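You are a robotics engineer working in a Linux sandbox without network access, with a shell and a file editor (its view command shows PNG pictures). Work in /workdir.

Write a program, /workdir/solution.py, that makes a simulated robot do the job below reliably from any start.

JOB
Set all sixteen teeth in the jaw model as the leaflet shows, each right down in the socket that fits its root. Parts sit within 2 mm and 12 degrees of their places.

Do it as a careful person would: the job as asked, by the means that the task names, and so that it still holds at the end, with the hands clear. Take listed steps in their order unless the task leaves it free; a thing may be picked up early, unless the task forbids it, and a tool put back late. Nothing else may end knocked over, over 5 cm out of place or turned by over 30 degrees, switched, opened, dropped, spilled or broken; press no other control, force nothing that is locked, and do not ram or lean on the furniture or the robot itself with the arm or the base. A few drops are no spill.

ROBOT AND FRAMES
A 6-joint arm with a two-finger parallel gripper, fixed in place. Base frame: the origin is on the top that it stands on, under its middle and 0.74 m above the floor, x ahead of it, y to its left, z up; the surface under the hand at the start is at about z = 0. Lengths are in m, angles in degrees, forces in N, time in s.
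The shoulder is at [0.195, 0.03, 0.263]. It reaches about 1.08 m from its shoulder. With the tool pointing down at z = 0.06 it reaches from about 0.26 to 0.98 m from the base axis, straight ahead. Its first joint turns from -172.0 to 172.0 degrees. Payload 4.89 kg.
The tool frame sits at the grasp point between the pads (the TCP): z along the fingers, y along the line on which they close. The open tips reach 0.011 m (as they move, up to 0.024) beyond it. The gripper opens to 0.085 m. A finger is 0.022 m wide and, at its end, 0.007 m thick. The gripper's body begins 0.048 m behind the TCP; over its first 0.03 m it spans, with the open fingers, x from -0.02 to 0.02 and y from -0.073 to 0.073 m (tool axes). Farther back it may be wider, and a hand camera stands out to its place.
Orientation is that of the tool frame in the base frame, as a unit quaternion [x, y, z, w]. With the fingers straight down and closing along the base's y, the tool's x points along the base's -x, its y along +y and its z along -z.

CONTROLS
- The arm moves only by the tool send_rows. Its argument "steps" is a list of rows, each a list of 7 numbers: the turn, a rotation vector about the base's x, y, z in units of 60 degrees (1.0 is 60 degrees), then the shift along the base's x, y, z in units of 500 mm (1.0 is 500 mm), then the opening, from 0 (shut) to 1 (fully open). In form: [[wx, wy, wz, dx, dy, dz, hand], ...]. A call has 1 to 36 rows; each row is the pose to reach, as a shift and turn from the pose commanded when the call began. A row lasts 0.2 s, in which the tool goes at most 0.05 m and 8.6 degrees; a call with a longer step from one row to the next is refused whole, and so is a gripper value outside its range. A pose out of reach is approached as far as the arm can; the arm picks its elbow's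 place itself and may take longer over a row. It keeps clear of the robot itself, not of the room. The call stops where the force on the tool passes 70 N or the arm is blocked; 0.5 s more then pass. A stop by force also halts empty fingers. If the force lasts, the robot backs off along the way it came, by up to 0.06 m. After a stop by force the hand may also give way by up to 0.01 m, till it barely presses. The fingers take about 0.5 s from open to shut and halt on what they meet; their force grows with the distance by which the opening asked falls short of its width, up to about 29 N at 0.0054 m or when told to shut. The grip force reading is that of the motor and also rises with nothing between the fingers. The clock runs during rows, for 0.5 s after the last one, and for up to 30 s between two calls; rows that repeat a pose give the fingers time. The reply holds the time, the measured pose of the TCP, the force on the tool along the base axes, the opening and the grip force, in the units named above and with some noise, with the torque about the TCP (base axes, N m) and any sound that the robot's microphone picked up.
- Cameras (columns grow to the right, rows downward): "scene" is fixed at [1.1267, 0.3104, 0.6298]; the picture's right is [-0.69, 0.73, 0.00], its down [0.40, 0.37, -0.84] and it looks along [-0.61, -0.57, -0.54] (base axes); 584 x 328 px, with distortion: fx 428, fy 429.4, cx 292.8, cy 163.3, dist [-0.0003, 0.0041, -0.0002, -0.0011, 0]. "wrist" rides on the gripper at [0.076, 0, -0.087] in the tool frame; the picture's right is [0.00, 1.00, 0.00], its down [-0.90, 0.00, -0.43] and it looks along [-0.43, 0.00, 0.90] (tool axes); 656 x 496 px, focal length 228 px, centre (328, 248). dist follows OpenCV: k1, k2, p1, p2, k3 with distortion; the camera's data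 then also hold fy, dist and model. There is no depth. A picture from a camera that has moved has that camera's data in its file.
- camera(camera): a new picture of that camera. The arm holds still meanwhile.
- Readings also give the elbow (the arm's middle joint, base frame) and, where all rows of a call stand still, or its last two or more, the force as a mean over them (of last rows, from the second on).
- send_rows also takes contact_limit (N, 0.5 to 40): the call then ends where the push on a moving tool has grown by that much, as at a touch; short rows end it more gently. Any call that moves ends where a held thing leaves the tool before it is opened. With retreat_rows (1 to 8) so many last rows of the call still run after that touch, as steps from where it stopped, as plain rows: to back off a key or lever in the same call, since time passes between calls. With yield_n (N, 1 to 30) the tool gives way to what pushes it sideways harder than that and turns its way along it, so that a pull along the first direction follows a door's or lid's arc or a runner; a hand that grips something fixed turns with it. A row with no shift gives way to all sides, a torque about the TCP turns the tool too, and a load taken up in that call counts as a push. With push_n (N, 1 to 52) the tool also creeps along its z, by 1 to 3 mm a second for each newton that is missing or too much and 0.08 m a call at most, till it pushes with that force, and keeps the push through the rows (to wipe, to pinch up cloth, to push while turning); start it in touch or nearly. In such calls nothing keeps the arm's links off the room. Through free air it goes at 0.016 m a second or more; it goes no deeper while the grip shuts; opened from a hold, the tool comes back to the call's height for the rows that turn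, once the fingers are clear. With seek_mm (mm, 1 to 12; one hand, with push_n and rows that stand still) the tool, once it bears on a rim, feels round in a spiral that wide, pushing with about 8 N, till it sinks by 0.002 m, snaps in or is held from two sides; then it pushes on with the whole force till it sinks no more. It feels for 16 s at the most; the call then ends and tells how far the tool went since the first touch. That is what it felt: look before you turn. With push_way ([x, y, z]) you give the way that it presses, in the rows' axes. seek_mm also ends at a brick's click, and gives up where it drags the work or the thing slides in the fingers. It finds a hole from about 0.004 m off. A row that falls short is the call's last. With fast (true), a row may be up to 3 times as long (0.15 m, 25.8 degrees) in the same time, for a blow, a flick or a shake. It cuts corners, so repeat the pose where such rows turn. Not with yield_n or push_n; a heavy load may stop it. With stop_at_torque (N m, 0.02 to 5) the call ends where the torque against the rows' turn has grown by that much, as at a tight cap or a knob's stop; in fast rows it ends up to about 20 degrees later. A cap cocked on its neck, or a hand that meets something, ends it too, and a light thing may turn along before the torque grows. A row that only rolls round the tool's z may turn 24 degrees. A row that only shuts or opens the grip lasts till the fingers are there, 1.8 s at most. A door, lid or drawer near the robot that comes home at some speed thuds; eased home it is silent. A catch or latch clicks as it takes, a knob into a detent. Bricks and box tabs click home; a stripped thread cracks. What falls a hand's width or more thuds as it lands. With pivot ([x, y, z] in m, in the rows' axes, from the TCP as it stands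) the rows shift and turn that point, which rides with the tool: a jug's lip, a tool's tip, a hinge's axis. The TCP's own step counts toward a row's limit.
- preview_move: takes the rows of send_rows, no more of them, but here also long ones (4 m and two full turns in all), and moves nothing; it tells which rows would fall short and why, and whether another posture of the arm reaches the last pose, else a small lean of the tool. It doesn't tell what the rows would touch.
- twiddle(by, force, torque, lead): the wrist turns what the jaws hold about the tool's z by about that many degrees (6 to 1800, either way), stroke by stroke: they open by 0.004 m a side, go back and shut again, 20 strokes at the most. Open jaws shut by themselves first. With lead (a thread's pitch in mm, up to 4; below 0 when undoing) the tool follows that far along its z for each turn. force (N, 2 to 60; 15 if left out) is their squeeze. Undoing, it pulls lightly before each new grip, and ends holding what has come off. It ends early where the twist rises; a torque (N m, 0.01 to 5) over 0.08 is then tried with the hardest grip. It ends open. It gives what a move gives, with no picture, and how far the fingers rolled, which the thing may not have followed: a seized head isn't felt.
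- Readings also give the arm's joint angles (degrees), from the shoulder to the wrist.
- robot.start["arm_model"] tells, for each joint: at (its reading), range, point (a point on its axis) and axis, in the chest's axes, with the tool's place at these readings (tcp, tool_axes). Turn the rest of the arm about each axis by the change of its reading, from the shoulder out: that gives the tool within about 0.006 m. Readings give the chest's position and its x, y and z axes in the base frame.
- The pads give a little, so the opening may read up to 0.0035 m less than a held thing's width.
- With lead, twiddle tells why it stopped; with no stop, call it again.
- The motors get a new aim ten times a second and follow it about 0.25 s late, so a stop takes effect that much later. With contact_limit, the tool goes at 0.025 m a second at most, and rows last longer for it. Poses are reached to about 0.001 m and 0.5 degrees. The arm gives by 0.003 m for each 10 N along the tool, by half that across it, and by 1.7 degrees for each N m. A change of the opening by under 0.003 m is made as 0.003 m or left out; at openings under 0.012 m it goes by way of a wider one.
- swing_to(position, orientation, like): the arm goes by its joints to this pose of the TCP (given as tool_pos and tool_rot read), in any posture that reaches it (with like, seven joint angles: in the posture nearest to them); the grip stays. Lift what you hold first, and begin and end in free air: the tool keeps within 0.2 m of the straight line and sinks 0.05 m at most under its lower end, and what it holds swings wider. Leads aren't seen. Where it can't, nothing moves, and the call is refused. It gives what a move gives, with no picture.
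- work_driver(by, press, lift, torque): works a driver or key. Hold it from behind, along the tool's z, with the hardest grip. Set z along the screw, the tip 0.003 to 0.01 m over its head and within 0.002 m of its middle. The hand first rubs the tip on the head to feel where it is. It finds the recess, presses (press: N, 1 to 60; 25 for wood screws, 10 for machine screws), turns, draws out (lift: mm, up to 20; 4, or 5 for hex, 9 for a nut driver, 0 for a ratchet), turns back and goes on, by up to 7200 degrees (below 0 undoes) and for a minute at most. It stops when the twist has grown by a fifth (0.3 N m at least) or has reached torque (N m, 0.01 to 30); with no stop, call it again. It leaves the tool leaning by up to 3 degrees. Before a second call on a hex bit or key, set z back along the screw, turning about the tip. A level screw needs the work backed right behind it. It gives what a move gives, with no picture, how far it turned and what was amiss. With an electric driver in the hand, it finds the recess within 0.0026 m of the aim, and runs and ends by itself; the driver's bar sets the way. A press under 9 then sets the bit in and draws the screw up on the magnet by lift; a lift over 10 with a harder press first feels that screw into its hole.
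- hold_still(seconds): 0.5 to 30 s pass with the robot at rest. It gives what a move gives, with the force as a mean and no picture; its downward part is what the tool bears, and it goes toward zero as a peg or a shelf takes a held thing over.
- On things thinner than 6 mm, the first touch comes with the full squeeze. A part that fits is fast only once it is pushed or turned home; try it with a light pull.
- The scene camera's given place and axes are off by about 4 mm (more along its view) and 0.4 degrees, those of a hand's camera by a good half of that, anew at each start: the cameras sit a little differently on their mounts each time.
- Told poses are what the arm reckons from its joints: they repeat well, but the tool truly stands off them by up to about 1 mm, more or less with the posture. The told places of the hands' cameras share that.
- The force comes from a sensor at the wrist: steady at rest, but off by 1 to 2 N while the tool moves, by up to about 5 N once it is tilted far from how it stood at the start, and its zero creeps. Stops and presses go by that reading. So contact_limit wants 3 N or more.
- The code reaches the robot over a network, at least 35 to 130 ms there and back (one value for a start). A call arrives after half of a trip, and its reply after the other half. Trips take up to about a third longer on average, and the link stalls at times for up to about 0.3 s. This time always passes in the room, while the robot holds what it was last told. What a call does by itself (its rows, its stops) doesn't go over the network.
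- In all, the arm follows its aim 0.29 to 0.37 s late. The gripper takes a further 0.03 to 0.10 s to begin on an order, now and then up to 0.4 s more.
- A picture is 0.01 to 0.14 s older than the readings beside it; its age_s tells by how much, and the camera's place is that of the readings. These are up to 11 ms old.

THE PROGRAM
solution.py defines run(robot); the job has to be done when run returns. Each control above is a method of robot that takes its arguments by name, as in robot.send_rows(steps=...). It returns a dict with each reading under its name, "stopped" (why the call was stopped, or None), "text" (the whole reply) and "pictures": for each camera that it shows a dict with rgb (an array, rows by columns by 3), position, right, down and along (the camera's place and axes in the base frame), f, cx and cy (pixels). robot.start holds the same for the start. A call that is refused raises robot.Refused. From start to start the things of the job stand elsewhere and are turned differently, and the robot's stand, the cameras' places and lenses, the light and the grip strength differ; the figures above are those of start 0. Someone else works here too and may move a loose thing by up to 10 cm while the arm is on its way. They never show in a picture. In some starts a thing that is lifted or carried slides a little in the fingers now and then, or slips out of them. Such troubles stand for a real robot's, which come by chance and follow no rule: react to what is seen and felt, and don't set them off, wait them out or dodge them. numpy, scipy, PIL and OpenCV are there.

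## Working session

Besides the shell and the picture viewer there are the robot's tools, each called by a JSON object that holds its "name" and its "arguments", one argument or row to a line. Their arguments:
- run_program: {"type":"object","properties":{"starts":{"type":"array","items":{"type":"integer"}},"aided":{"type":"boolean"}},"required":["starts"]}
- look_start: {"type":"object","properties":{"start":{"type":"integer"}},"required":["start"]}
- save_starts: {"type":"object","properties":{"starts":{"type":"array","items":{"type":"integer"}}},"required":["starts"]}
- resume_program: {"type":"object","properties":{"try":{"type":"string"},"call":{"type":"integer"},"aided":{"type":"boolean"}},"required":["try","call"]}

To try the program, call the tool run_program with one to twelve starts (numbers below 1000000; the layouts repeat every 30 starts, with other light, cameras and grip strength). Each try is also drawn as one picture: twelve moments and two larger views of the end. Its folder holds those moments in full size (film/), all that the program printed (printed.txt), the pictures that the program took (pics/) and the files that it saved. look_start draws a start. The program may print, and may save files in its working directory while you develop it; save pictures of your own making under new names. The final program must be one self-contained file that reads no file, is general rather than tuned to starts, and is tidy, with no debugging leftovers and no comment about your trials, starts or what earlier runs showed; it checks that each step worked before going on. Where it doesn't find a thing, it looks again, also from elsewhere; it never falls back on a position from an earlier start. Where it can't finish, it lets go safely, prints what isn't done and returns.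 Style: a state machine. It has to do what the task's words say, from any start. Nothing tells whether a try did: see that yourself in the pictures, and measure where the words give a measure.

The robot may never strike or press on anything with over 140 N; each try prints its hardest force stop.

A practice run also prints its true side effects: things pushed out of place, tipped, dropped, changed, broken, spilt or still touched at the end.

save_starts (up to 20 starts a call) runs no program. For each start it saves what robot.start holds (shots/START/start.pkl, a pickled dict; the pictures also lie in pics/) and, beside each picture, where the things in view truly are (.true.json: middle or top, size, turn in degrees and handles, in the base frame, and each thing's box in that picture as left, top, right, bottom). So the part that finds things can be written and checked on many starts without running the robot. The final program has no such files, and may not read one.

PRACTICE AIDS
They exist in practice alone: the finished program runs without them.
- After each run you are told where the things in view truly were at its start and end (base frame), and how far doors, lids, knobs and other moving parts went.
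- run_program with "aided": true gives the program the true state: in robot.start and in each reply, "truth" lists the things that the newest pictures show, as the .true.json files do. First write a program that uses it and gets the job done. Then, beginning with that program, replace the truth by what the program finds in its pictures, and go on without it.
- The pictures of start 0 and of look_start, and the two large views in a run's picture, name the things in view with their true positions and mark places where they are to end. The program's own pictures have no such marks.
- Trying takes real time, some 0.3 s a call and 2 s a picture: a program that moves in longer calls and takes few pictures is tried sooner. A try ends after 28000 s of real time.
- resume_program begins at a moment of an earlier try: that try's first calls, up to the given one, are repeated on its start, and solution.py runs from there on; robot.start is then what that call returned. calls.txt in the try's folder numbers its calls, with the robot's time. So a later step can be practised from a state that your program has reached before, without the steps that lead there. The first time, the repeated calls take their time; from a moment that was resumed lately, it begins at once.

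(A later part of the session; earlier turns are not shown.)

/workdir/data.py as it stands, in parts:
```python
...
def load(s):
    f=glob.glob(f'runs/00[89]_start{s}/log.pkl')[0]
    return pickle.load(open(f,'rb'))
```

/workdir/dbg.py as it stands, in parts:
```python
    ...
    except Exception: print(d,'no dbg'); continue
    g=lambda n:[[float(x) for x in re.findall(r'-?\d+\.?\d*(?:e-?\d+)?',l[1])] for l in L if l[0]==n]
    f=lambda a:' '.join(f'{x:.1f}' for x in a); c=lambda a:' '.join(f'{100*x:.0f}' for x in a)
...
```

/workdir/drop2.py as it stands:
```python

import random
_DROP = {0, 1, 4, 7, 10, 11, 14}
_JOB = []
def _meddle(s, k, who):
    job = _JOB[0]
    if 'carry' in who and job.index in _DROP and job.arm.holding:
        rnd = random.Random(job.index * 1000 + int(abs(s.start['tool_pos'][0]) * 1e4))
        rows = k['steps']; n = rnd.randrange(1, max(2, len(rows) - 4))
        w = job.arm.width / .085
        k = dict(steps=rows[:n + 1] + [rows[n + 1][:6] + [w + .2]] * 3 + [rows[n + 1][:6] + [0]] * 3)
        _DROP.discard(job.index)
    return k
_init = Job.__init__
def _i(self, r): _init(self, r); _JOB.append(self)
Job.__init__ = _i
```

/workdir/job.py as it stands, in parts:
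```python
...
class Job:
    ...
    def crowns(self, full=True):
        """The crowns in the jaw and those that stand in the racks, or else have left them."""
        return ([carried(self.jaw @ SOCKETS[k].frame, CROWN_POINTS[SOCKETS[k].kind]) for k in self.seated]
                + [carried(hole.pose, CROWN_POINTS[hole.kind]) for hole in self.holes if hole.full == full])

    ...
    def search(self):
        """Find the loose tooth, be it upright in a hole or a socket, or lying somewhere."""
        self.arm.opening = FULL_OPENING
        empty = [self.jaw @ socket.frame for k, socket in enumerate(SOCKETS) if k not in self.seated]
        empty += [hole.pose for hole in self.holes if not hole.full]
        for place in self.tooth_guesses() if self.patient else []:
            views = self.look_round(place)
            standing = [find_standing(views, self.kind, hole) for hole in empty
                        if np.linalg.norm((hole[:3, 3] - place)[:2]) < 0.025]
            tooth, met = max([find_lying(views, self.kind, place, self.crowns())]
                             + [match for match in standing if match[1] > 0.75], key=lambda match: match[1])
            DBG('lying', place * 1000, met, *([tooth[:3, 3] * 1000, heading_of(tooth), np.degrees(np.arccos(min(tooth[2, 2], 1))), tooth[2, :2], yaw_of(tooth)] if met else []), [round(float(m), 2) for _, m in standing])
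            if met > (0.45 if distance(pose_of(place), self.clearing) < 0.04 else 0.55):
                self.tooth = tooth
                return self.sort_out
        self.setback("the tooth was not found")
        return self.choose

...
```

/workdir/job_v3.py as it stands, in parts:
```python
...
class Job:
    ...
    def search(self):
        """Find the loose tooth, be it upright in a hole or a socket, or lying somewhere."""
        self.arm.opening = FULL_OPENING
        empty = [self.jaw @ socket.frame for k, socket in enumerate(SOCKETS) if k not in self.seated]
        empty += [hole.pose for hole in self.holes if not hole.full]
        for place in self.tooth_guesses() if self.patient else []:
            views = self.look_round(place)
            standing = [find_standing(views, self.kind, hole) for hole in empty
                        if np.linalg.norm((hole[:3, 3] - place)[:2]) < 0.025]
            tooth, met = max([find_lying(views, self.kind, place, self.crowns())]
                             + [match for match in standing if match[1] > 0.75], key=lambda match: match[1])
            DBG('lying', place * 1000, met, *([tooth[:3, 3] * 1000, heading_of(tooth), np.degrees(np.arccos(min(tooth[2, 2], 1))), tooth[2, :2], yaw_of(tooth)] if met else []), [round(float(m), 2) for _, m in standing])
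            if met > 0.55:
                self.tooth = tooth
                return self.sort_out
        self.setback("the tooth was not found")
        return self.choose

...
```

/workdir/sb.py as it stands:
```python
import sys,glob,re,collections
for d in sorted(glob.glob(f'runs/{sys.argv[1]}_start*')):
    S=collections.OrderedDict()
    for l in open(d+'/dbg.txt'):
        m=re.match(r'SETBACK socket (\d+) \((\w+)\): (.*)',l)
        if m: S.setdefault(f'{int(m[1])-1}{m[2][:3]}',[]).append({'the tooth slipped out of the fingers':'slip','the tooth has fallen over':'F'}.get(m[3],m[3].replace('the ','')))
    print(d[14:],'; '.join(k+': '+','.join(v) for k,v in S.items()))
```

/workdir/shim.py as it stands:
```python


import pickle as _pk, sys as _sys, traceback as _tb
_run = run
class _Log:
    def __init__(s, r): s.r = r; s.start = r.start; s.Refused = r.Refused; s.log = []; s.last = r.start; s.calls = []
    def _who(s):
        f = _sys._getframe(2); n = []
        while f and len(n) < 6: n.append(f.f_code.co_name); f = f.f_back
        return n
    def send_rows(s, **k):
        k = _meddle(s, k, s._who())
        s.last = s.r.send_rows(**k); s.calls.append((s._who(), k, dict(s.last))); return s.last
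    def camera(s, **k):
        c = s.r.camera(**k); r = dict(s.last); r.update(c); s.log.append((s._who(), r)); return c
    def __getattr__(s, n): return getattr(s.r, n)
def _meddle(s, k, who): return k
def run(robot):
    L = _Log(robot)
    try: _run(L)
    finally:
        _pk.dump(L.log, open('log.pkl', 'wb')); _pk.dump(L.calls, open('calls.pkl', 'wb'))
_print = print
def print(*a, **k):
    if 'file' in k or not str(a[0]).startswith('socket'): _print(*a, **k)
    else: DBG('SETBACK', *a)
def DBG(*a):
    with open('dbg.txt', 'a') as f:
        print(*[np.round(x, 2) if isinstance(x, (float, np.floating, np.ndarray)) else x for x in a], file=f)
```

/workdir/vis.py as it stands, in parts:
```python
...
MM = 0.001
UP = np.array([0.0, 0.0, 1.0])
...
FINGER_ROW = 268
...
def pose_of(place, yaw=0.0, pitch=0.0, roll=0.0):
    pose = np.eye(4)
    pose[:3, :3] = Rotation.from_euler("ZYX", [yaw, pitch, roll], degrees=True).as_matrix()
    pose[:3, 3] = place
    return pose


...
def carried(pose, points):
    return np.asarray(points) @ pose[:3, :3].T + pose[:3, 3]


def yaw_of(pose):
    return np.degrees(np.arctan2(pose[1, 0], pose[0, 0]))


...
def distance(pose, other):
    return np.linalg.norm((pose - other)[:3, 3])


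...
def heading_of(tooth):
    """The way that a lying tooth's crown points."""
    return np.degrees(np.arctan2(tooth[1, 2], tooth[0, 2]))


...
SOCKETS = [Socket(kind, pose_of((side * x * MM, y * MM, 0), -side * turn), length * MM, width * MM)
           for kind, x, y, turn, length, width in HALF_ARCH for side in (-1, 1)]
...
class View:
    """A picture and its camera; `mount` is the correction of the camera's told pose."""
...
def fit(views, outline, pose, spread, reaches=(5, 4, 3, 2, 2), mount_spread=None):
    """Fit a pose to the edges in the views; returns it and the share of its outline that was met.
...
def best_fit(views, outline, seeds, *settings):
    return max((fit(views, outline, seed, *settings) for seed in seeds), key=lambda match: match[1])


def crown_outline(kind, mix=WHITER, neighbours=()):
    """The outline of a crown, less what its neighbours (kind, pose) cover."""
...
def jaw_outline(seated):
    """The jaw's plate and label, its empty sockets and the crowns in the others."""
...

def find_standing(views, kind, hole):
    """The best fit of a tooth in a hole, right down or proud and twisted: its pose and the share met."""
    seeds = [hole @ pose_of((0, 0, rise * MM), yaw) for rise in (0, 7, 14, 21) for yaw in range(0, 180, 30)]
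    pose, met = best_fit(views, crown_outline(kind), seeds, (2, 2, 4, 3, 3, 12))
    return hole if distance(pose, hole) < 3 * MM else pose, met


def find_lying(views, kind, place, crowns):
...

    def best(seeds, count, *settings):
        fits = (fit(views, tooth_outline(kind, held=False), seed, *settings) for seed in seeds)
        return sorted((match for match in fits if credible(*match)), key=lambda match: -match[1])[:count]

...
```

```bash
cd /workdir && cat > t22.py <<'E'
# offline: test upright fit on all search quads of runs
import pickle,sys,time,numpy as np,cv2,re
exec(open('vis.py').read()); np.set_printoptions(suppress=True,precision=2)
def find_upright(views, kind, place):
    seeds=[pose_of(place+MM*np.array([x,y,z]),yaw) for x,y in ((0,0),(8,0),(-8,0),(0,8),(0,-8)) for z in (-10,0,10,20) for yaw in (0,45,90,135)]
    return best_fit(views,crown_outline(kind),seeds,(5,5,6,6,6,15),(10,8,6,4,3,2))
d=sys.argv[1]; want=[int(a) for a in sys.argv[2:]]
L=pickle.load(open(d+'/log.pkl','rb'))
m=np.zeros(6); JV=[View(r['pictures']['wrist'],m,FINGER_ROW) for w,r in L if 'survey_jaw' in w][:5]
fit(JV,jaw_outline(set()),pose_of((.617,-.298,.065)),(20,20,20,0,0,5),(10,8,6,5,4,3,2,2),(3,3,4,.3,.3,.3))
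V=[r for w,r in L if 'look_round' in w]
n=0;k=0
for l in open(d+'/dbg.txt'):
    w=l.split()
    if w[0]=='state': k=int(w[2])
    if w[0]=='lying':
        x=[float(a) for a in re.findall(r'-?\d+\.?\d*',l)]; n+=1
        if k in want and n<16:
            vs=[View(r['pictures']['wrist'],m,FINGER_ROW) for r in V[4*n-4:4*n]]
            t=time.time(); p,met=find_upright(vs,SOCKETS[k].kind,np.array(x[:3])*MM)
            print(k,np.round(x[:3]),x[3],'->',round(met,2),(p[:3,3]*1000).round(),round(yaw_of(p)),round(np.degrees(np.arccos(p[2,2]))),round(time.time()-t,1))
E
python3 t22.py runs/023_start22 0 1
```

```text
0 [ 410. -267.   54.] 0.26 -> 0.15 [ 413. -263.   39.] -2 2 1.2
0 [ 475. -310.   20.] 0.75 -> 0.51 [ 475. -298.   15.] -9 3 1.2
0 [616. -72.  15.] 0.81 -> 0.58 [614. -71.   6.] 3 15 1.2
0 [ 410. -267.   54.] 1.0 -> 1.0 [ 409. -267.   46.] 90 2 1.3
1 [ 824. -267.   54.] 0.28 -> 0.17 [ 827. -264.   39.] 0 0 1.3
1 [ 713. -363.   76.] 0.49 -> 0.85 [ 712. -359.   90.] 102 4 1.3
1 [ 745. -387.   20.] 0.37 -> 0.27 [ 734. -393.    9.] 53 1 1.2
1 [ 711. -465.   10.] 0.44 -> 0.26 [ 698. -456.   16.] 72 4 1.2
1 [ 705. -357.   76.] 0.45 -> 0.88 [ 713. -358.   90.] 102 1 1.3
1 [ 715. -459.   10.] 0.34 -> 0.3 [ 729. -462.   -3.] 172 4 1.1
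1 [ 673. -381.   40.] 0.43 -> 0.29 [ 670. -374.   24.] 85 1 1.2
1 [ 824. -267.   54.] 0.28 -> 0.13 [ 824. -274.   44.] 85 1 1.2
1 [ 713. -363.   76.] 0.46 -> 0.86 [ 712. -359.   91.] 100 6 1.3
1 [ 711. -463.   10.] 0.33 -> 0.29 [ 729. -462.   -3.] 92 2 1.2
1 [ 745. -387.   20.] 0.4 -> 0.24 [ 731. -393.   15.] 85 1 1.3
```

```bash
cd /workdir && python3 - <<'E'
s=open('vis.py').read()
old=s[s.index("def find_standing("):s.index("    def best(seeds, count, *settings):")]
new='''def is_new(tooth, crowns):
    """Whether a tooth's crown is none of the known ones."""
    return all(np.linalg.norm(carried(tooth, (0, 0, 0.012)) - crown.mean(0)) > 0.015 for crown in crowns)


def find_standing(views, kind, place, crowns, holes):
    """The best fit of a new upright tooth near a place, in a hole or not: its pose and the share met."""
    holes = [hole for hole in holes if np.linalg.norm((hole[:3, 3] - place)[:2]) < 0.025]
    seeds = [foot @ pose_of((0, 0, rise * MM), yaw) for foot in holes + [pose_of(place)]
             for rise in (0, 7, 14, 21) for yaw in range(0, 180, 30)]
    fits = (fit(views, crown_outline(kind), seed, (4, 4, 5, 3, 3, 12), (8, 6, 4, 3, 2, 2)) for seed in seeds)
    pose, met = max((match for match in fits if match[1] > 0.75 and is_new(match[0], crowns)),
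                    key=lambda match: match[1], default=(seeds[0], 0.0))
    return next((hole for hole in holes if distance(pose, hole) < 3 * MM), pose), met


def find_lying(views, kind, place, crowns):
    """The best fit of a new fallen tooth near a place: its pose and the share met."""
    def credible(pose, met):
        return is_new(pose, crowns) and (abs(pose[2, 2]) < 0.6 or pose[2, 2] < 0 and met > 0.85)

'''
s=s.replace(old,new)
open('vis.py','w').write(s)
s=open('job.py').read()
old=s[s.index("            standing = [find_standing("):s.index("            if met > (0.45 if")]
new='''            tooth, met = max(find_lying(views, self.kind, place, self.crowns()),
                             find_standing(views, self.kind, place, self.crowns(), empty), key=lambda match: match[1])
            DBG('lying', place * 1000, met, *([tooth[:3, 3] * 1000, heading_of(tooth), np.degrees(np.arccos(min(tooth[2, 2], 1))), tooth[2, :2], yaw_of(tooth)] if met else []))
'''
s=s.replace(old,new)
open('job.py','w').write(s)
E
cat > t23.py <<'E'
# offline: new find_standing on all search quads of a run vs logged
import pickle,sys,time,numpy as np,cv2,re
exec(open('vis.py').read()); np.set_printoptions(suppress=True,precision=2)
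d=sys.argv[1]
L=pickle.load(open(d+'/log.pkl','rb'))
m=np.zeros(6); JV=[View(r['pictures']['wrist'],m,FINGER_ROW) for w,r in L if 'survey_jaw' in w][:5]
jaw,_=fit(JV,jaw_outline(set()),pose_of((.617,-.298,.065)),(20,20,20,0,0,5),(10,8,6,5,4,3,2,2),(3,3,4,.3,.3,.3))
holes=[jaw@s.frame for s in SOCKETS]+[pose_of((x,y,jaw[2,3]-.02)) for x in (.334,.41,.824,.9) for y in (-.201,-.267,-.333,-.399)]
V=[r for w,r in L if 'look_round' in w]
n=0;k=0;out=[];tot=0
for l in open(d+'/dbg.txt'):
    w=l.split()
    if w[0]=='state': k=int(w[2])
    if w[0]=='lying':
        x=[float(a) for a in re.findall(r'-?\d+\.?\d*(?:e-?\d+)?',l)]; n+=1
        oldst=[float(a) for a in re.findall(r'\d+\.?\d*',l[l.rindex('['):])]
        vs=[View(r['pictures']['wrist'],m,FINGER_ROW) for r in V[4*n-4:4*n]]
        p,met=find_standing(vs,SOCKETS[k].kind,np.array(x[:3])*MM,[],holes)
        o=max(oldst+[0]); o=o if o>.75 else 0
        tot+=1
        if (met>0)!=(o>0): out.append(f'  {k} {np.round(x[:3])} best {x[3]} oldstand {o} -> {met:.2f} {(p[:3,3]*1000).round()}')
        elif met>0: out.append(f'ok{o:.2f}/{met:.2f}/{np.linalg.norm(p[:3,3]*1000-x[4:7]):.0f}')
print(d,tot,' '.join(o for o in out if o.startswith('ok'))); print('\n'.join(o for o in out if not o.startswith('ok')))
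E
nproc; for d in runs/02[123]_start*; do OMP_NUM_THREADS=1 python3 t23.py $d > /tmp/o_$(basename $d).txt 2>&1 & done; wait; cat /tmp/o_02*.txt | grep -v '^$'
```

```text
2
runs/021_start13 63 ok1.00/1.00/1 ok1.00/1.00/1 ok1.00/1.00/2 ok1.00/1.00/1 ok1.00/1.00/0
  7 [614. -94.  13.] best 0.98 oldstand 0 -> 0.81 [612. -95.   3.]
runs/021_start2008 25 ok1.00/1.00/0 ok1.00/1.00/0 ok0.99/0.99/0 ok1.00/1.00/0 ok0.99/0.99/0 ok1.00/1.00/0 ok1.00/1.00/0
runs/021_start2066 33 ok1.00/1.00/0 ok1.00/1.00/0 ok0.99/0.99/0 ok1.00/1.00/0 ok1.00/1.00/0
runs/021_start3 31 ok1.00/1.00/1 ok1.00/1.00/1 ok1.00/1.00/1 ok1.00/1.00/1 ok1.00/1.00/1 ok1.00/1.00/1 ok1.00/1.00/1
runs/022_start13 30 ok1.00/1.00/1 ok1.00/1.00/1 ok1.00/1.00/1 ok1.00/1.00/1 ok1.00/1.00/1 ok1.00/1.00/1 ok1.00/1.00/0
  1 [617. -66.  15.] best 0.98 oldstand 0 -> 0.99 [613. -68.   7.]
runs/022_start2066 62 ok1.00/1.00/0 ok1.00/1.00/0 ok1.00/1.00/0 ok1.00/1.00/0 ok1.00/1.00/0 ok1.00/1.00/0
  1 [ 531. -366.   73.] best 0.36 oldstand 0 -> 0.99 [ 531. -366.   65.]
  1 [613. -82.  10.] best 0.52 oldstand 0 -> 0.76 [616. -74.   7.]
  1 [ 531. -366.   73.] best 0.35 oldstand 0 -> 0.98 [ 531. -366.   65.]
  1 [ 531. -366.   73.] best 0.39 oldstand 0 -> 1.00 [ 531. -366.   65.]
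runs/022_start22 7 ok1.00/1.00/0
runs/022_start3 62 ok1.00/1.00/1 ok1.00/1.00/1 ok0.99/0.99/1 ok1.00/1.00/1 ok1.00/1.00/1 ok1.00/1.00/0
  15 [ 599. -217.   73.] best 0.3 oldstand 0 -> 0.96 [ 599. -217.   65.]
  15 [ 599. -217.   73.] best 0.33 oldstand 0 -> 0.94 [ 599. -218.   64.]
  15 [ 599. -217.   73.] best 0.34 oldstand 0 -> 0.95 [ 599. -217.   65.]
  15 [ 599. -217.   73.] best 0.3 oldstand 0 -> 0.94 [ 599. -217.   65.]
runs/023_start2066 27 ok1.00/1.00/0 ok1.00/1.00/0 ok1.00/1.00/0 ok1.00/1.00/0 ok1.00/1.00/0 ok1.00/1.00/0 ok1.00/1.00/0
runs/023_start22 51 ok1.00/1.00/0 ok1.00/1.00/0 ok1.00/1.00/0 ok1.00/1.00/1 ok1.00/1.00/1 ok1.00/1.00/1
  1 [ 713. -363.   76.] best 0.49 oldstand 0 -> 0.85 [ 712. -359.   90.]
  1 [ 713. -363.   76.] best 0.46 oldstand 0 -> 0.86 [ 712. -359.   91.]
  1 [ 713. -363.   76.] best 0.51 oldstand 0 -> 0.85 [ 712. -359.   90.]
  1 [ 713. -363.   76.] best 0.48 oldstand 0 -> 0.85 [ 712. -358.   91.]
```

```bash
cd /workdir && python3 - <<'E'
s=open('vis.py').read(); o=open('vis_v3.py').read()
a=s[s.index("def is_new("):s.index("    def best(seeds, count, *settings):")]
b=o[o.index("def find_standing("):o.index("    def best(seeds, count, *settings):")]
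s=s.replace(a,b); open('vis.py','w').write(s)
s=open('job.py').read(); o=open('job_v3.py').read()
a=s[s.index("            tooth, met = max(find_lying("):s.index("            if met > (0.45 if")]
b=o[o.index("            standing = [find_standing("):o.index("            if met > 0.55:\n                self.tooth")]
s=s.replace(a,b); open('job.py','w').write(s)
s=open('t23.py').read()
s=s.replace("p,met=find_standing(vs,SOCKETS[k].kind,np.array(x[:3])*MM,[],holes)","p,met=find_standing(vs,SOCKETS[k].kind,pose_of(np.array(x[:3])*MM+5*MM*UP))")
s=s[:s.index("        o=max(")]+"        if met>.55: print(d[5:],k,np.round(x[:3]),'best',x[3],oldst,'->',round(met,2),(p[:3,3]*1000).round())\n"
open('t23.py','w').write(s)
E
for d in runs/02[123]_start*; do OMP_NUM_THREADS=1 python3 t23.py $d > /tmp/o_$(basename $d).txt 2>&1 & done; wait; cat /tmp/o_02*.txt | grep -v '^$' | grep -v 'best 1.0\|best 0.99'
```

```text
021_start13 1 [617. -91.  14.] best 0.81 [] -> 0.65 [613. -91.   7.]
021_start13 4 [616. -88.  16.] best 0.78 [] -> 0.66 [617. -89.   6.]
021_start13 7 [614. -94.  13.] best 0.98 [] -> 0.79 [613. -95.   4.]
021_start13 11 [ 655. -109.   11.] best 0.85 [] -> 0.57 [ 658. -111.    3.]
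021_start2008 0 [626. -89.  21.] best 0.75 [] -> 0.62 [621. -89.   7.]
021_start2008 1 [615. -87.  14.] best 0.71 [] -> 0.59 [614. -87.   7.]
021_start2008 7 [ 729. -192.   19.] best 0.81 [] -> 0.64 [ 730. -191.   11.]
021_start2008 14 [621. -88.   8.] best 0.96 [] -> 0.57 [619. -88.   3.]
021_start2066 0 [636. -93.  13.] best 0.85 [] -> 0.55 [638. -93.   5.]
021_start2066 1 [620. -89.  13.] best 0.78 [] -> 0.64 [620. -88.   6.]
021_start2066 7 [616. -88.  10.] best 0.93 [] -> 0.58 [617. -88.   1.]
021_start2066 11 [ 751. -234.   19.] best 0.95 [] -> 0.58 [ 754. -231.   12.]
021_start2066 11 [ 606. -114.    9.] best 0.95 [] -> 0.58 [ 606. -114.    1.]
021_start2066 11 [ 606. -114.    9.] best 0.96 [] -> 0.61 [ 605. -114.    3.]
021_start2066 11 [ 606. -114.    9.] best 0.97 [] -> 0.59 [ 606. -114.    3.]
021_start2066 11 [ 606. -114.   10.] best 0.97 [] -> 0.57 [ 606. -114.    2.]
021_start2066 11 [ 606. -114.    9.] best 0.96 [] -> 0.61 [ 606. -114.    4.]
021_start3 0 [617. -89.  14.] best 0.81 [] -> 0.66 [617. -88.   6.]
021_start3 1 [616. -88.  14.] best 0.82 [] -> 0.58 [617. -88.   5.]
021_start3 4 [617. -88.  16.] best 0.78 [] -> 0.63 [617. -89.   6.]
021_start3 7 [617. -88.  10.] best 0.95 [] -> 0.56 [619. -89.   2.]
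021_start3 10 [627. -92.  11.] best 0.98 [] -> 0.58 [627. -91.   2.]
021_start3 14 [ 462. -221.   19.] best 0.89 [] -> 0.58 [ 462. -214.   12.]
021_start3 14 [617. -89.   7.] best 0.97 [] -> 0.63 [616. -89.   2.]
022_start13 0 [617. -74.  15.] best 0.82 [] -> 0.65 [617. -73.   7.]
022_start13 1 [617. -66.  15.] best 0.98 [] -> 0.99 [614. -68.   7.]
022_start13 4 [ 356. -243.   56.] best 0.7 [] -> 0.63 [ 356. -240.   52.]
022_start13 4 [642. -65.  18.] best 0.82 [] -> 0.65 [643. -62.   7.]
022_start13 7 [ 764. -271.   20.] best 0.74 [] -> 0.64 [ 766. -268.   12.]
022_start13 11 [617. -74.  12.] best 0.85 [] -> 0.55 [621. -74.   4.]
022_start2066 0 [ 471. -364.   19.] best 0.64 [] -> 0.6 [ 467. -362.   19.]
022_start2066 0 [616. -74.  16.] best 0.53 [] -> 0.67 [615. -74.   8.]
022_start2066 1 [ 531. -366.   73.] best 0.36 [] -> 0.99 [ 531. -365.   65.]
022_start2066 1 [ 531. -366.   73.] best 0.35 [] -> 0.98 [ 531. -366.   65.]
022_start2066 1 [613. -80.  10.] best 0.52 [] -> 0.64 [615. -74.   8.]
022_start2066 1 [ 531. -366.   73.] best 0.39 [] -> 1.0 [ 531. -366.   65.]
022_start2066 7 [ 753. -296.   19.] best 0.87 [] -> 0.6 [ 755. -294.   10.]
022_start2066 7 [617. -74.  11.] best 0.95 [] -> 0.62 [620. -72.   2.]
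022_start2066 7 [618. -73.  10.] best 0.95 [] -> 0.56 [619. -73.   2.]
022_start22 0 [635. -60.  14.] best 0.62 [] -> 0.62 [637. -55.   7.]
022_start22 1 [ 870. -462.   11.] best 0.71 [] -> 0.63 [ 869. -462.    6.]
022_start3 0 [622. -72.  13.] best 0.78 [] -> 0.64 [622. -73.   6.]
022_start3 7 [ 766. -293.   19.] best 0.77 [] -> 0.62 [ 767. -290.   10.]
022_start3 7 [618. -74.  13.] best 0.95 [] -> 0.58 [619. -71.   5.]
022_start3 15 [ 599. -217.   73.] best 0.3 [0.21] -> 0.95 [ 599. -217.   65.]
022_start3 15 [ 599. -217.   73.] best 0.33 [0.17] -> 0.94 [ 599. -218.   65.]
022_start3 15 [ 599. -217.   73.] best 0.34 [0.2] -> 0.95 [ 599. -217.   65.]
022_start3 15 [ 599. -217.   73.] best 0.3 [0.18] -> 0.94 [ 599. -217.   65.]
023_start2066 0 [ 465. -342.   19.] best 0.74 [] -> 0.6 [ 465. -339.   14.]
023_start2066 0 [621. -71.  14.] best 0.8 [] -> 0.65 [619. -71.   6.]
023_start2066 1 [ 757. -328.   19.] best 0.78 [] -> 0.7 [ 758. -329.   13.]
023_start2066 1 [629. -78.  15.] best 0.8 [] -> 0.63 [629. -78.   5.]
023_start2066 4 [616. -74.  16.] best 0.81 [] -> 0.58 [617. -73.   6.]
023_start2066 7 [627. -72.  11.] best 0.94 [] -> 0.61 [628. -71.   1.]
023_start2066 14 [627. -74.   8.] best 0.97 [] -> 0.6 [626. -75.   3.]
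023_start22 0 [616. -72.  15.] best 0.81 [] -> 0.55 [616. -73.   7.]
023_start22 1 [ 713. -363.   76.] best 0.49 [0.19] -> 0.85 [ 713. -359.   90.]
023_start22 1 [ 713. -363.   76.] best 0.46 [0.17] -> 0.85 [ 712. -359.   91.]
023_start22 1 [ 713. -363.   76.] best 0.51 [0.21] -> 0.84 [ 712. -359.   90.]
023_start22 1 [ 713. -363.   76.] best 0.48 [0.19] -> 0.86 [ 712. -359.   91.]
023_start22 7 [ 769. -416.   20.] best 0.55 [] -> 0.7 [ 768. -414.   17.]
023_start22 7 [629. -75.  13.] best 0.95 [] -> 0.57 [630. -76.   4.]
```

```bash
cd /workdir && python3 - <<'E'
s=open('vis.py').read()
a=s[s.index("def find_standing("):s.index("def find_lying(")]
b='''def find_standing(views, kind, foot):
    """The best fit of an upright tooth with its neck at a foot or above it: its pose and the share met."""
    seeds = [foot @ pose_of((0, 0, rise * MM), yaw) for rise in (0, 7, 14, 21) for yaw in range(0, 180, 30)]
    pose, met = best_fit(views, crown_outline(kind), seeds, (2, 2, 4, 3, 3, 12))
    if distance(pose, foot) < 3 * MM:
        return foot, met
    return pose, met if pose[2, 3] > foot[2, 3] else 0.0


'''
s=s.replace(a,b); open('vis.py','w').write(s)
s=open('job.py').read()
a=s[s.index("            standing = [find_standing("):s.index("            tooth, met = max([find_lying(")]
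b='''            near = [hole for hole in empty if np.linalg.norm((hole[:3, 3] - place)[:2]) < 0.025]
            standing = [find_standing(views, self.kind, foot) for foot in near + [pose_of(place + 5 * MM * UP)]]
'''
s=s.replace(a,b)
s=s.replace("Find the loose tooth, be it upright in a hole or a socket, or lying somewhere.","Find the loose tooth, be it upright in a hole, in a socket or on its root's tip, or lying somewhere.")
open('job.py','w').write(s)
E
grep -n "def search" -A20 job.py | cut -c1-130; cat vis.py arm.py job.py shim.py drop2.py > solution.py
```

```text
401:    def search(self):
402-        """Find the loose tooth, be it upright in a hole, in a socket or on its root's tip, or lying somewhere."""
403-        self.arm.opening = FULL_OPENING
404-        empty = [self.jaw @ socket.frame for k, socket in enumerate(SOCKETS) if k not in self.seated]
405-        empty += [hole.pose for hole in self.holes if not hole.full]
406-        for place in self.tooth_guesses() if self.patient else []:
407-            views = self.look_round(place)
408-            near = [hole for hole in empty if np.linalg.norm((hole[:3, 3] - place)[:2]) < 0.025]
409-            standing = [find_standing(views, self.kind, foot) for foot in near + [pose_of(place + 5 * MM * UP)]]
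410-            tooth, met = max([find_lying(views, self.kind, place, self.crowns())]
411-                             + [match for match in standing if match[1] > 0.75], key=lambda match: match[1])
412-            DBG('lying', place * 1000, met, *([tooth[:3, 3] * 1000, heading_of(tooth), np.degrees(np.arccos(min(tooth[2, 2], 1
413-            if met > (0.45 if distance(pose_of(place), self.clearing) < 0.04 else 0.55):
414-                self.tooth = tooth
415-                return self.sort_out
416-        self.setback("the tooth was not found")
417-        return self.choose
418-
419-    def sort_out(self):
420-        """Decide by the found tooth's pose how to go on."""
421-        tooth, clearing = self.tooth, self.clearing
```

{"name": "run_program", "arguments": {
  "starts": [22,3]
}}

```text
start 22: the program ran to its end; ended at 1627 s after 734 calls; force stops 1, the hardest at 75 N; side effects: none; picture: runs/024_start22/film.png
truly, at the start (base frame, m): molar tooth middle [0.9, -0.201, 0.041], turned 180.0 degrees; incisor tooth middle [0.824, -0.201, 0.044], turned -180.0 degrees; premolar tooth middle [0.9, -0.267, 0.042], turned -180.0 degrees; wisdom tooth middle [0.824, -0.267, 0.043], turned -180.0 degrees; canine tooth middle [0.9, -0.333, 0.045], turned -180.0 degrees; molar tooth middle [0.824, -0.333, 0.041], turned -180.0 degrees; incisor tooth middle [0.9, -0.399, 0.044], turned -180.0 degrees; premolar tooth middle [0.824, -0.399, 0.042], turned -180.0 degrees; premolar tooth middle [0.41, -0.201, 0.042], turned 180.0 degrees; molar tooth middle [0.334, -0.201, 0.041], turned -180.0 degrees; wisdom tooth middle [0.41, -0.267, 0.043], turned 180.0 degrees; incisor tooth middle [0.334, -0.267, 0.044], turned -180.0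 degrees; incisor tooth middle [0.41, -0.333, 0.044], turned 180.0 degrees; canine tooth middle [0.334, -0.333, 0.045], turned -180.0 degrees; molar tooth middle [0.41, -0.399, 0.041], turned -180.0 degrees; premolar tooth middle [0.334, -0.399, 0.042], turned 180.0 degrees
truly, at the end (base frame, m): molar tooth middle [0.676, -0.311, 0.061], turned 99.0 degrees; incisor tooth middle [0.637, -0.228, 0.064], turned 144.0 degrees; premolar tooth middle [0.663, -0.262, 0.062], turned 114.0 degrees; wisdom tooth middle [0.683, -0.377, 0.063], turned 93.0 degrees; canine tooth middle [0.651, -0.242, 0.065], turned 124.0 degrees; molar tooth middle [0.681, -0.346, 0.061], turned 95.0 degrees; incisor tooth middle [0.62, -0.221, 0.064], turned 163.0 degrees; premolar tooth middle [0.67, -0.283, 0.062], turned 106.0 degrees; premolar tooth middle [0.541, -0.271, 0.062], turned -117.0 degrees; molar tooth middle [0.53, -0.298, 0.061], turned -110.0 degrees; wisdom tooth middle [0.511, -0.362, 0.063], turned 76.0 degrees; incisor tooth middle [0.602, -0.219, 0.064], turned -172.0 degrees; incisor tooth middle [0.584, -0.223, 0.064], turned -155.0 degrees; canine tooth middle [0.567, -0.235, 0.065], turned -139.0 degrees; molar tooth middle [0.519, -0.331, 0.061], turned -106.0 degrees; premolar tooth middle [0.553, -0.252, 0.062], turned 55.0 degrees
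all sixteen teeth are set

start 3: the program ran to its end; ended at 1510 s after 674 calls; force stops 0; side effects: none; picture: runs/024_start3/film.png
truly, at the start (base frame, m): molar tooth middle [0.9, -0.201, 0.041], turned 180.0 degrees; incisor tooth middle [0.824, -0.201, 0.044], turned -180.0 degrees; premolar tooth middle [0.9, -0.267, 0.042], turned -180.0 degrees; wisdom tooth middle [0.824, -0.267, 0.043], turned -180.0 degrees; canine tooth middle [0.9, -0.333, 0.045], turned -180.0 degrees; molar tooth middle [0.824, -0.333, 0.041], turned -180.0 degrees; incisor tooth middle [0.9, -0.399, 0.044], turned -180.0 degrees; premolar tooth middle [0.824, -0.399, 0.042], turned -180.0 degrees; premolar tooth middle [0.41, -0.201, 0.042], turned 180.0 degrees; molar tooth middle [0.334, -0.201, 0.041], turned -180.0 degrees; wisdom tooth middle [0.41, -0.267, 0.043], turned 180.0 degrees; incisor tooth middle [0.334, -0.267, 0.044], turned -180.0 degrees; incisor tooth middle [0.41, -0.333, 0.044], turned 180.0 degrees; canine tooth middle [0.334, -0.333, 0.045], turned -180.0 degrees; molar tooth middle [0.41, -0.399, 0.041], turned -180.0 degrees; premolar tooth middle [0.334, -0.399, 0.042], turned 180.0 degrees
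truly, at the end (base frame, m): molar tooth middle [0.694, -0.3, 0.061], turned 104.0 degrees; incisor tooth middle [0.647, -0.222, 0.064], turned 150.0 degrees; premolar tooth middle [0.675, -0.253, 0.062], turned 119.0 degrees; wisdom tooth middle [0.707, -0.366, 0.063], turned 98.0 degrees; canine tooth middle [0.662, -0.235, 0.065], turned 134.0 degrees; molar tooth middle [0.702, -0.334, 0.061], turned 100.0 degrees; incisor tooth middle [0.629, -0.215, 0.064], turned 169.0 degrees; premolar tooth middle [0.685, -0.273, 0.062], turned 111.0 degrees; premolar tooth middle [0.556, -0.274, 0.062], turned -112.0 degrees; molar tooth middle [0.547, -0.301, 0.061], turned 77.0 degrees; wisdom tooth middle [0.535, -0.367, 0.063], turned -98.0 degrees; incisor tooth middle [0.611, -0.215, 0.064], turned -170.0 degrees; incisor tooth middle [0.594, -0.222, 0.064], turned -151.0 degrees; canine tooth middle [0.578, -0.235, 0.065], turned 47.0 degrees; molar tooth middle [0.54, -0.335, 0.061], turned -102.0 degrees; premolar tooth middle [0.565, -0.253, 0.062], turned -121.0 degrees
all sixteen teeth are set
```

```bash
cd /workdir; python3 sb.py 024; python3 - <<'E'
import pickle, numpy as np
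c=pickle.load(open('runs/024_start22/calls.pkl','rb'))
for i,(who,k,r) in enumerate(c):
    if r['stopped'] and 'contact_limit' not in k:
        for j in (i-2,i-1,i,i+1):
            w,kk,rr=c[j]
            print(j,w[1:5],len(kk['steps']),round(rr['time']),np.round(rr['tool_pos'],3),np.round(rr['tool_rot'],2),np.round(rr['wrist_force']),round(rr['grip_width']*1000),str(rr['stopped'])[:70])
        print()
E
```

```text
22 0wis: slip,F,tooth stands proud; 1wis: slip,F,tooth stands proud; 4mol: slip; 7pre: slip,F; 8pre: slip,F; 10can: slip,F; 11can: slip,F,F,jaw is not where it was seen; 14inc: slip,F
3 0wis: slip,F,tooth stands proud; 1wis: slip,F,jaw is not where it was seen,tooth stands proud; 4mol: slip,F; 7pre: slip,F; 10can: slip,F; 11can: slip,F; 14inc: slip,F
250 ['grip', 'pick', 'run', 'run'] 1 771 [ 0.334 -0.399  0.072] [-0.01  1.    0.    0.  ] [-0.  1.  0.] 24 None
251 ['go', 'pick', 'run', 'run'] 3 773 [ 0.334 -0.399  0.11 ] [-0.  1.  0.  0.] [-0.  0. -1.] 24 None
252 ['go', 'travel', 'carry', 'run'] 14 775 [ 0.458 -0.319  0.17 ] [-0.29  0.96 -0.   -0.  ] [-1.  0. -0.] 0 stopped in row 8: the held thing left the tool; the commanded pose is 
253 ['go', 'travel', 'look_from', 'look_round'] 9 778 [ 0.354 -0.399  0.15 ] [ 0.  1. -0. -0.] [ 0. -0. -0.] 85 None
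```

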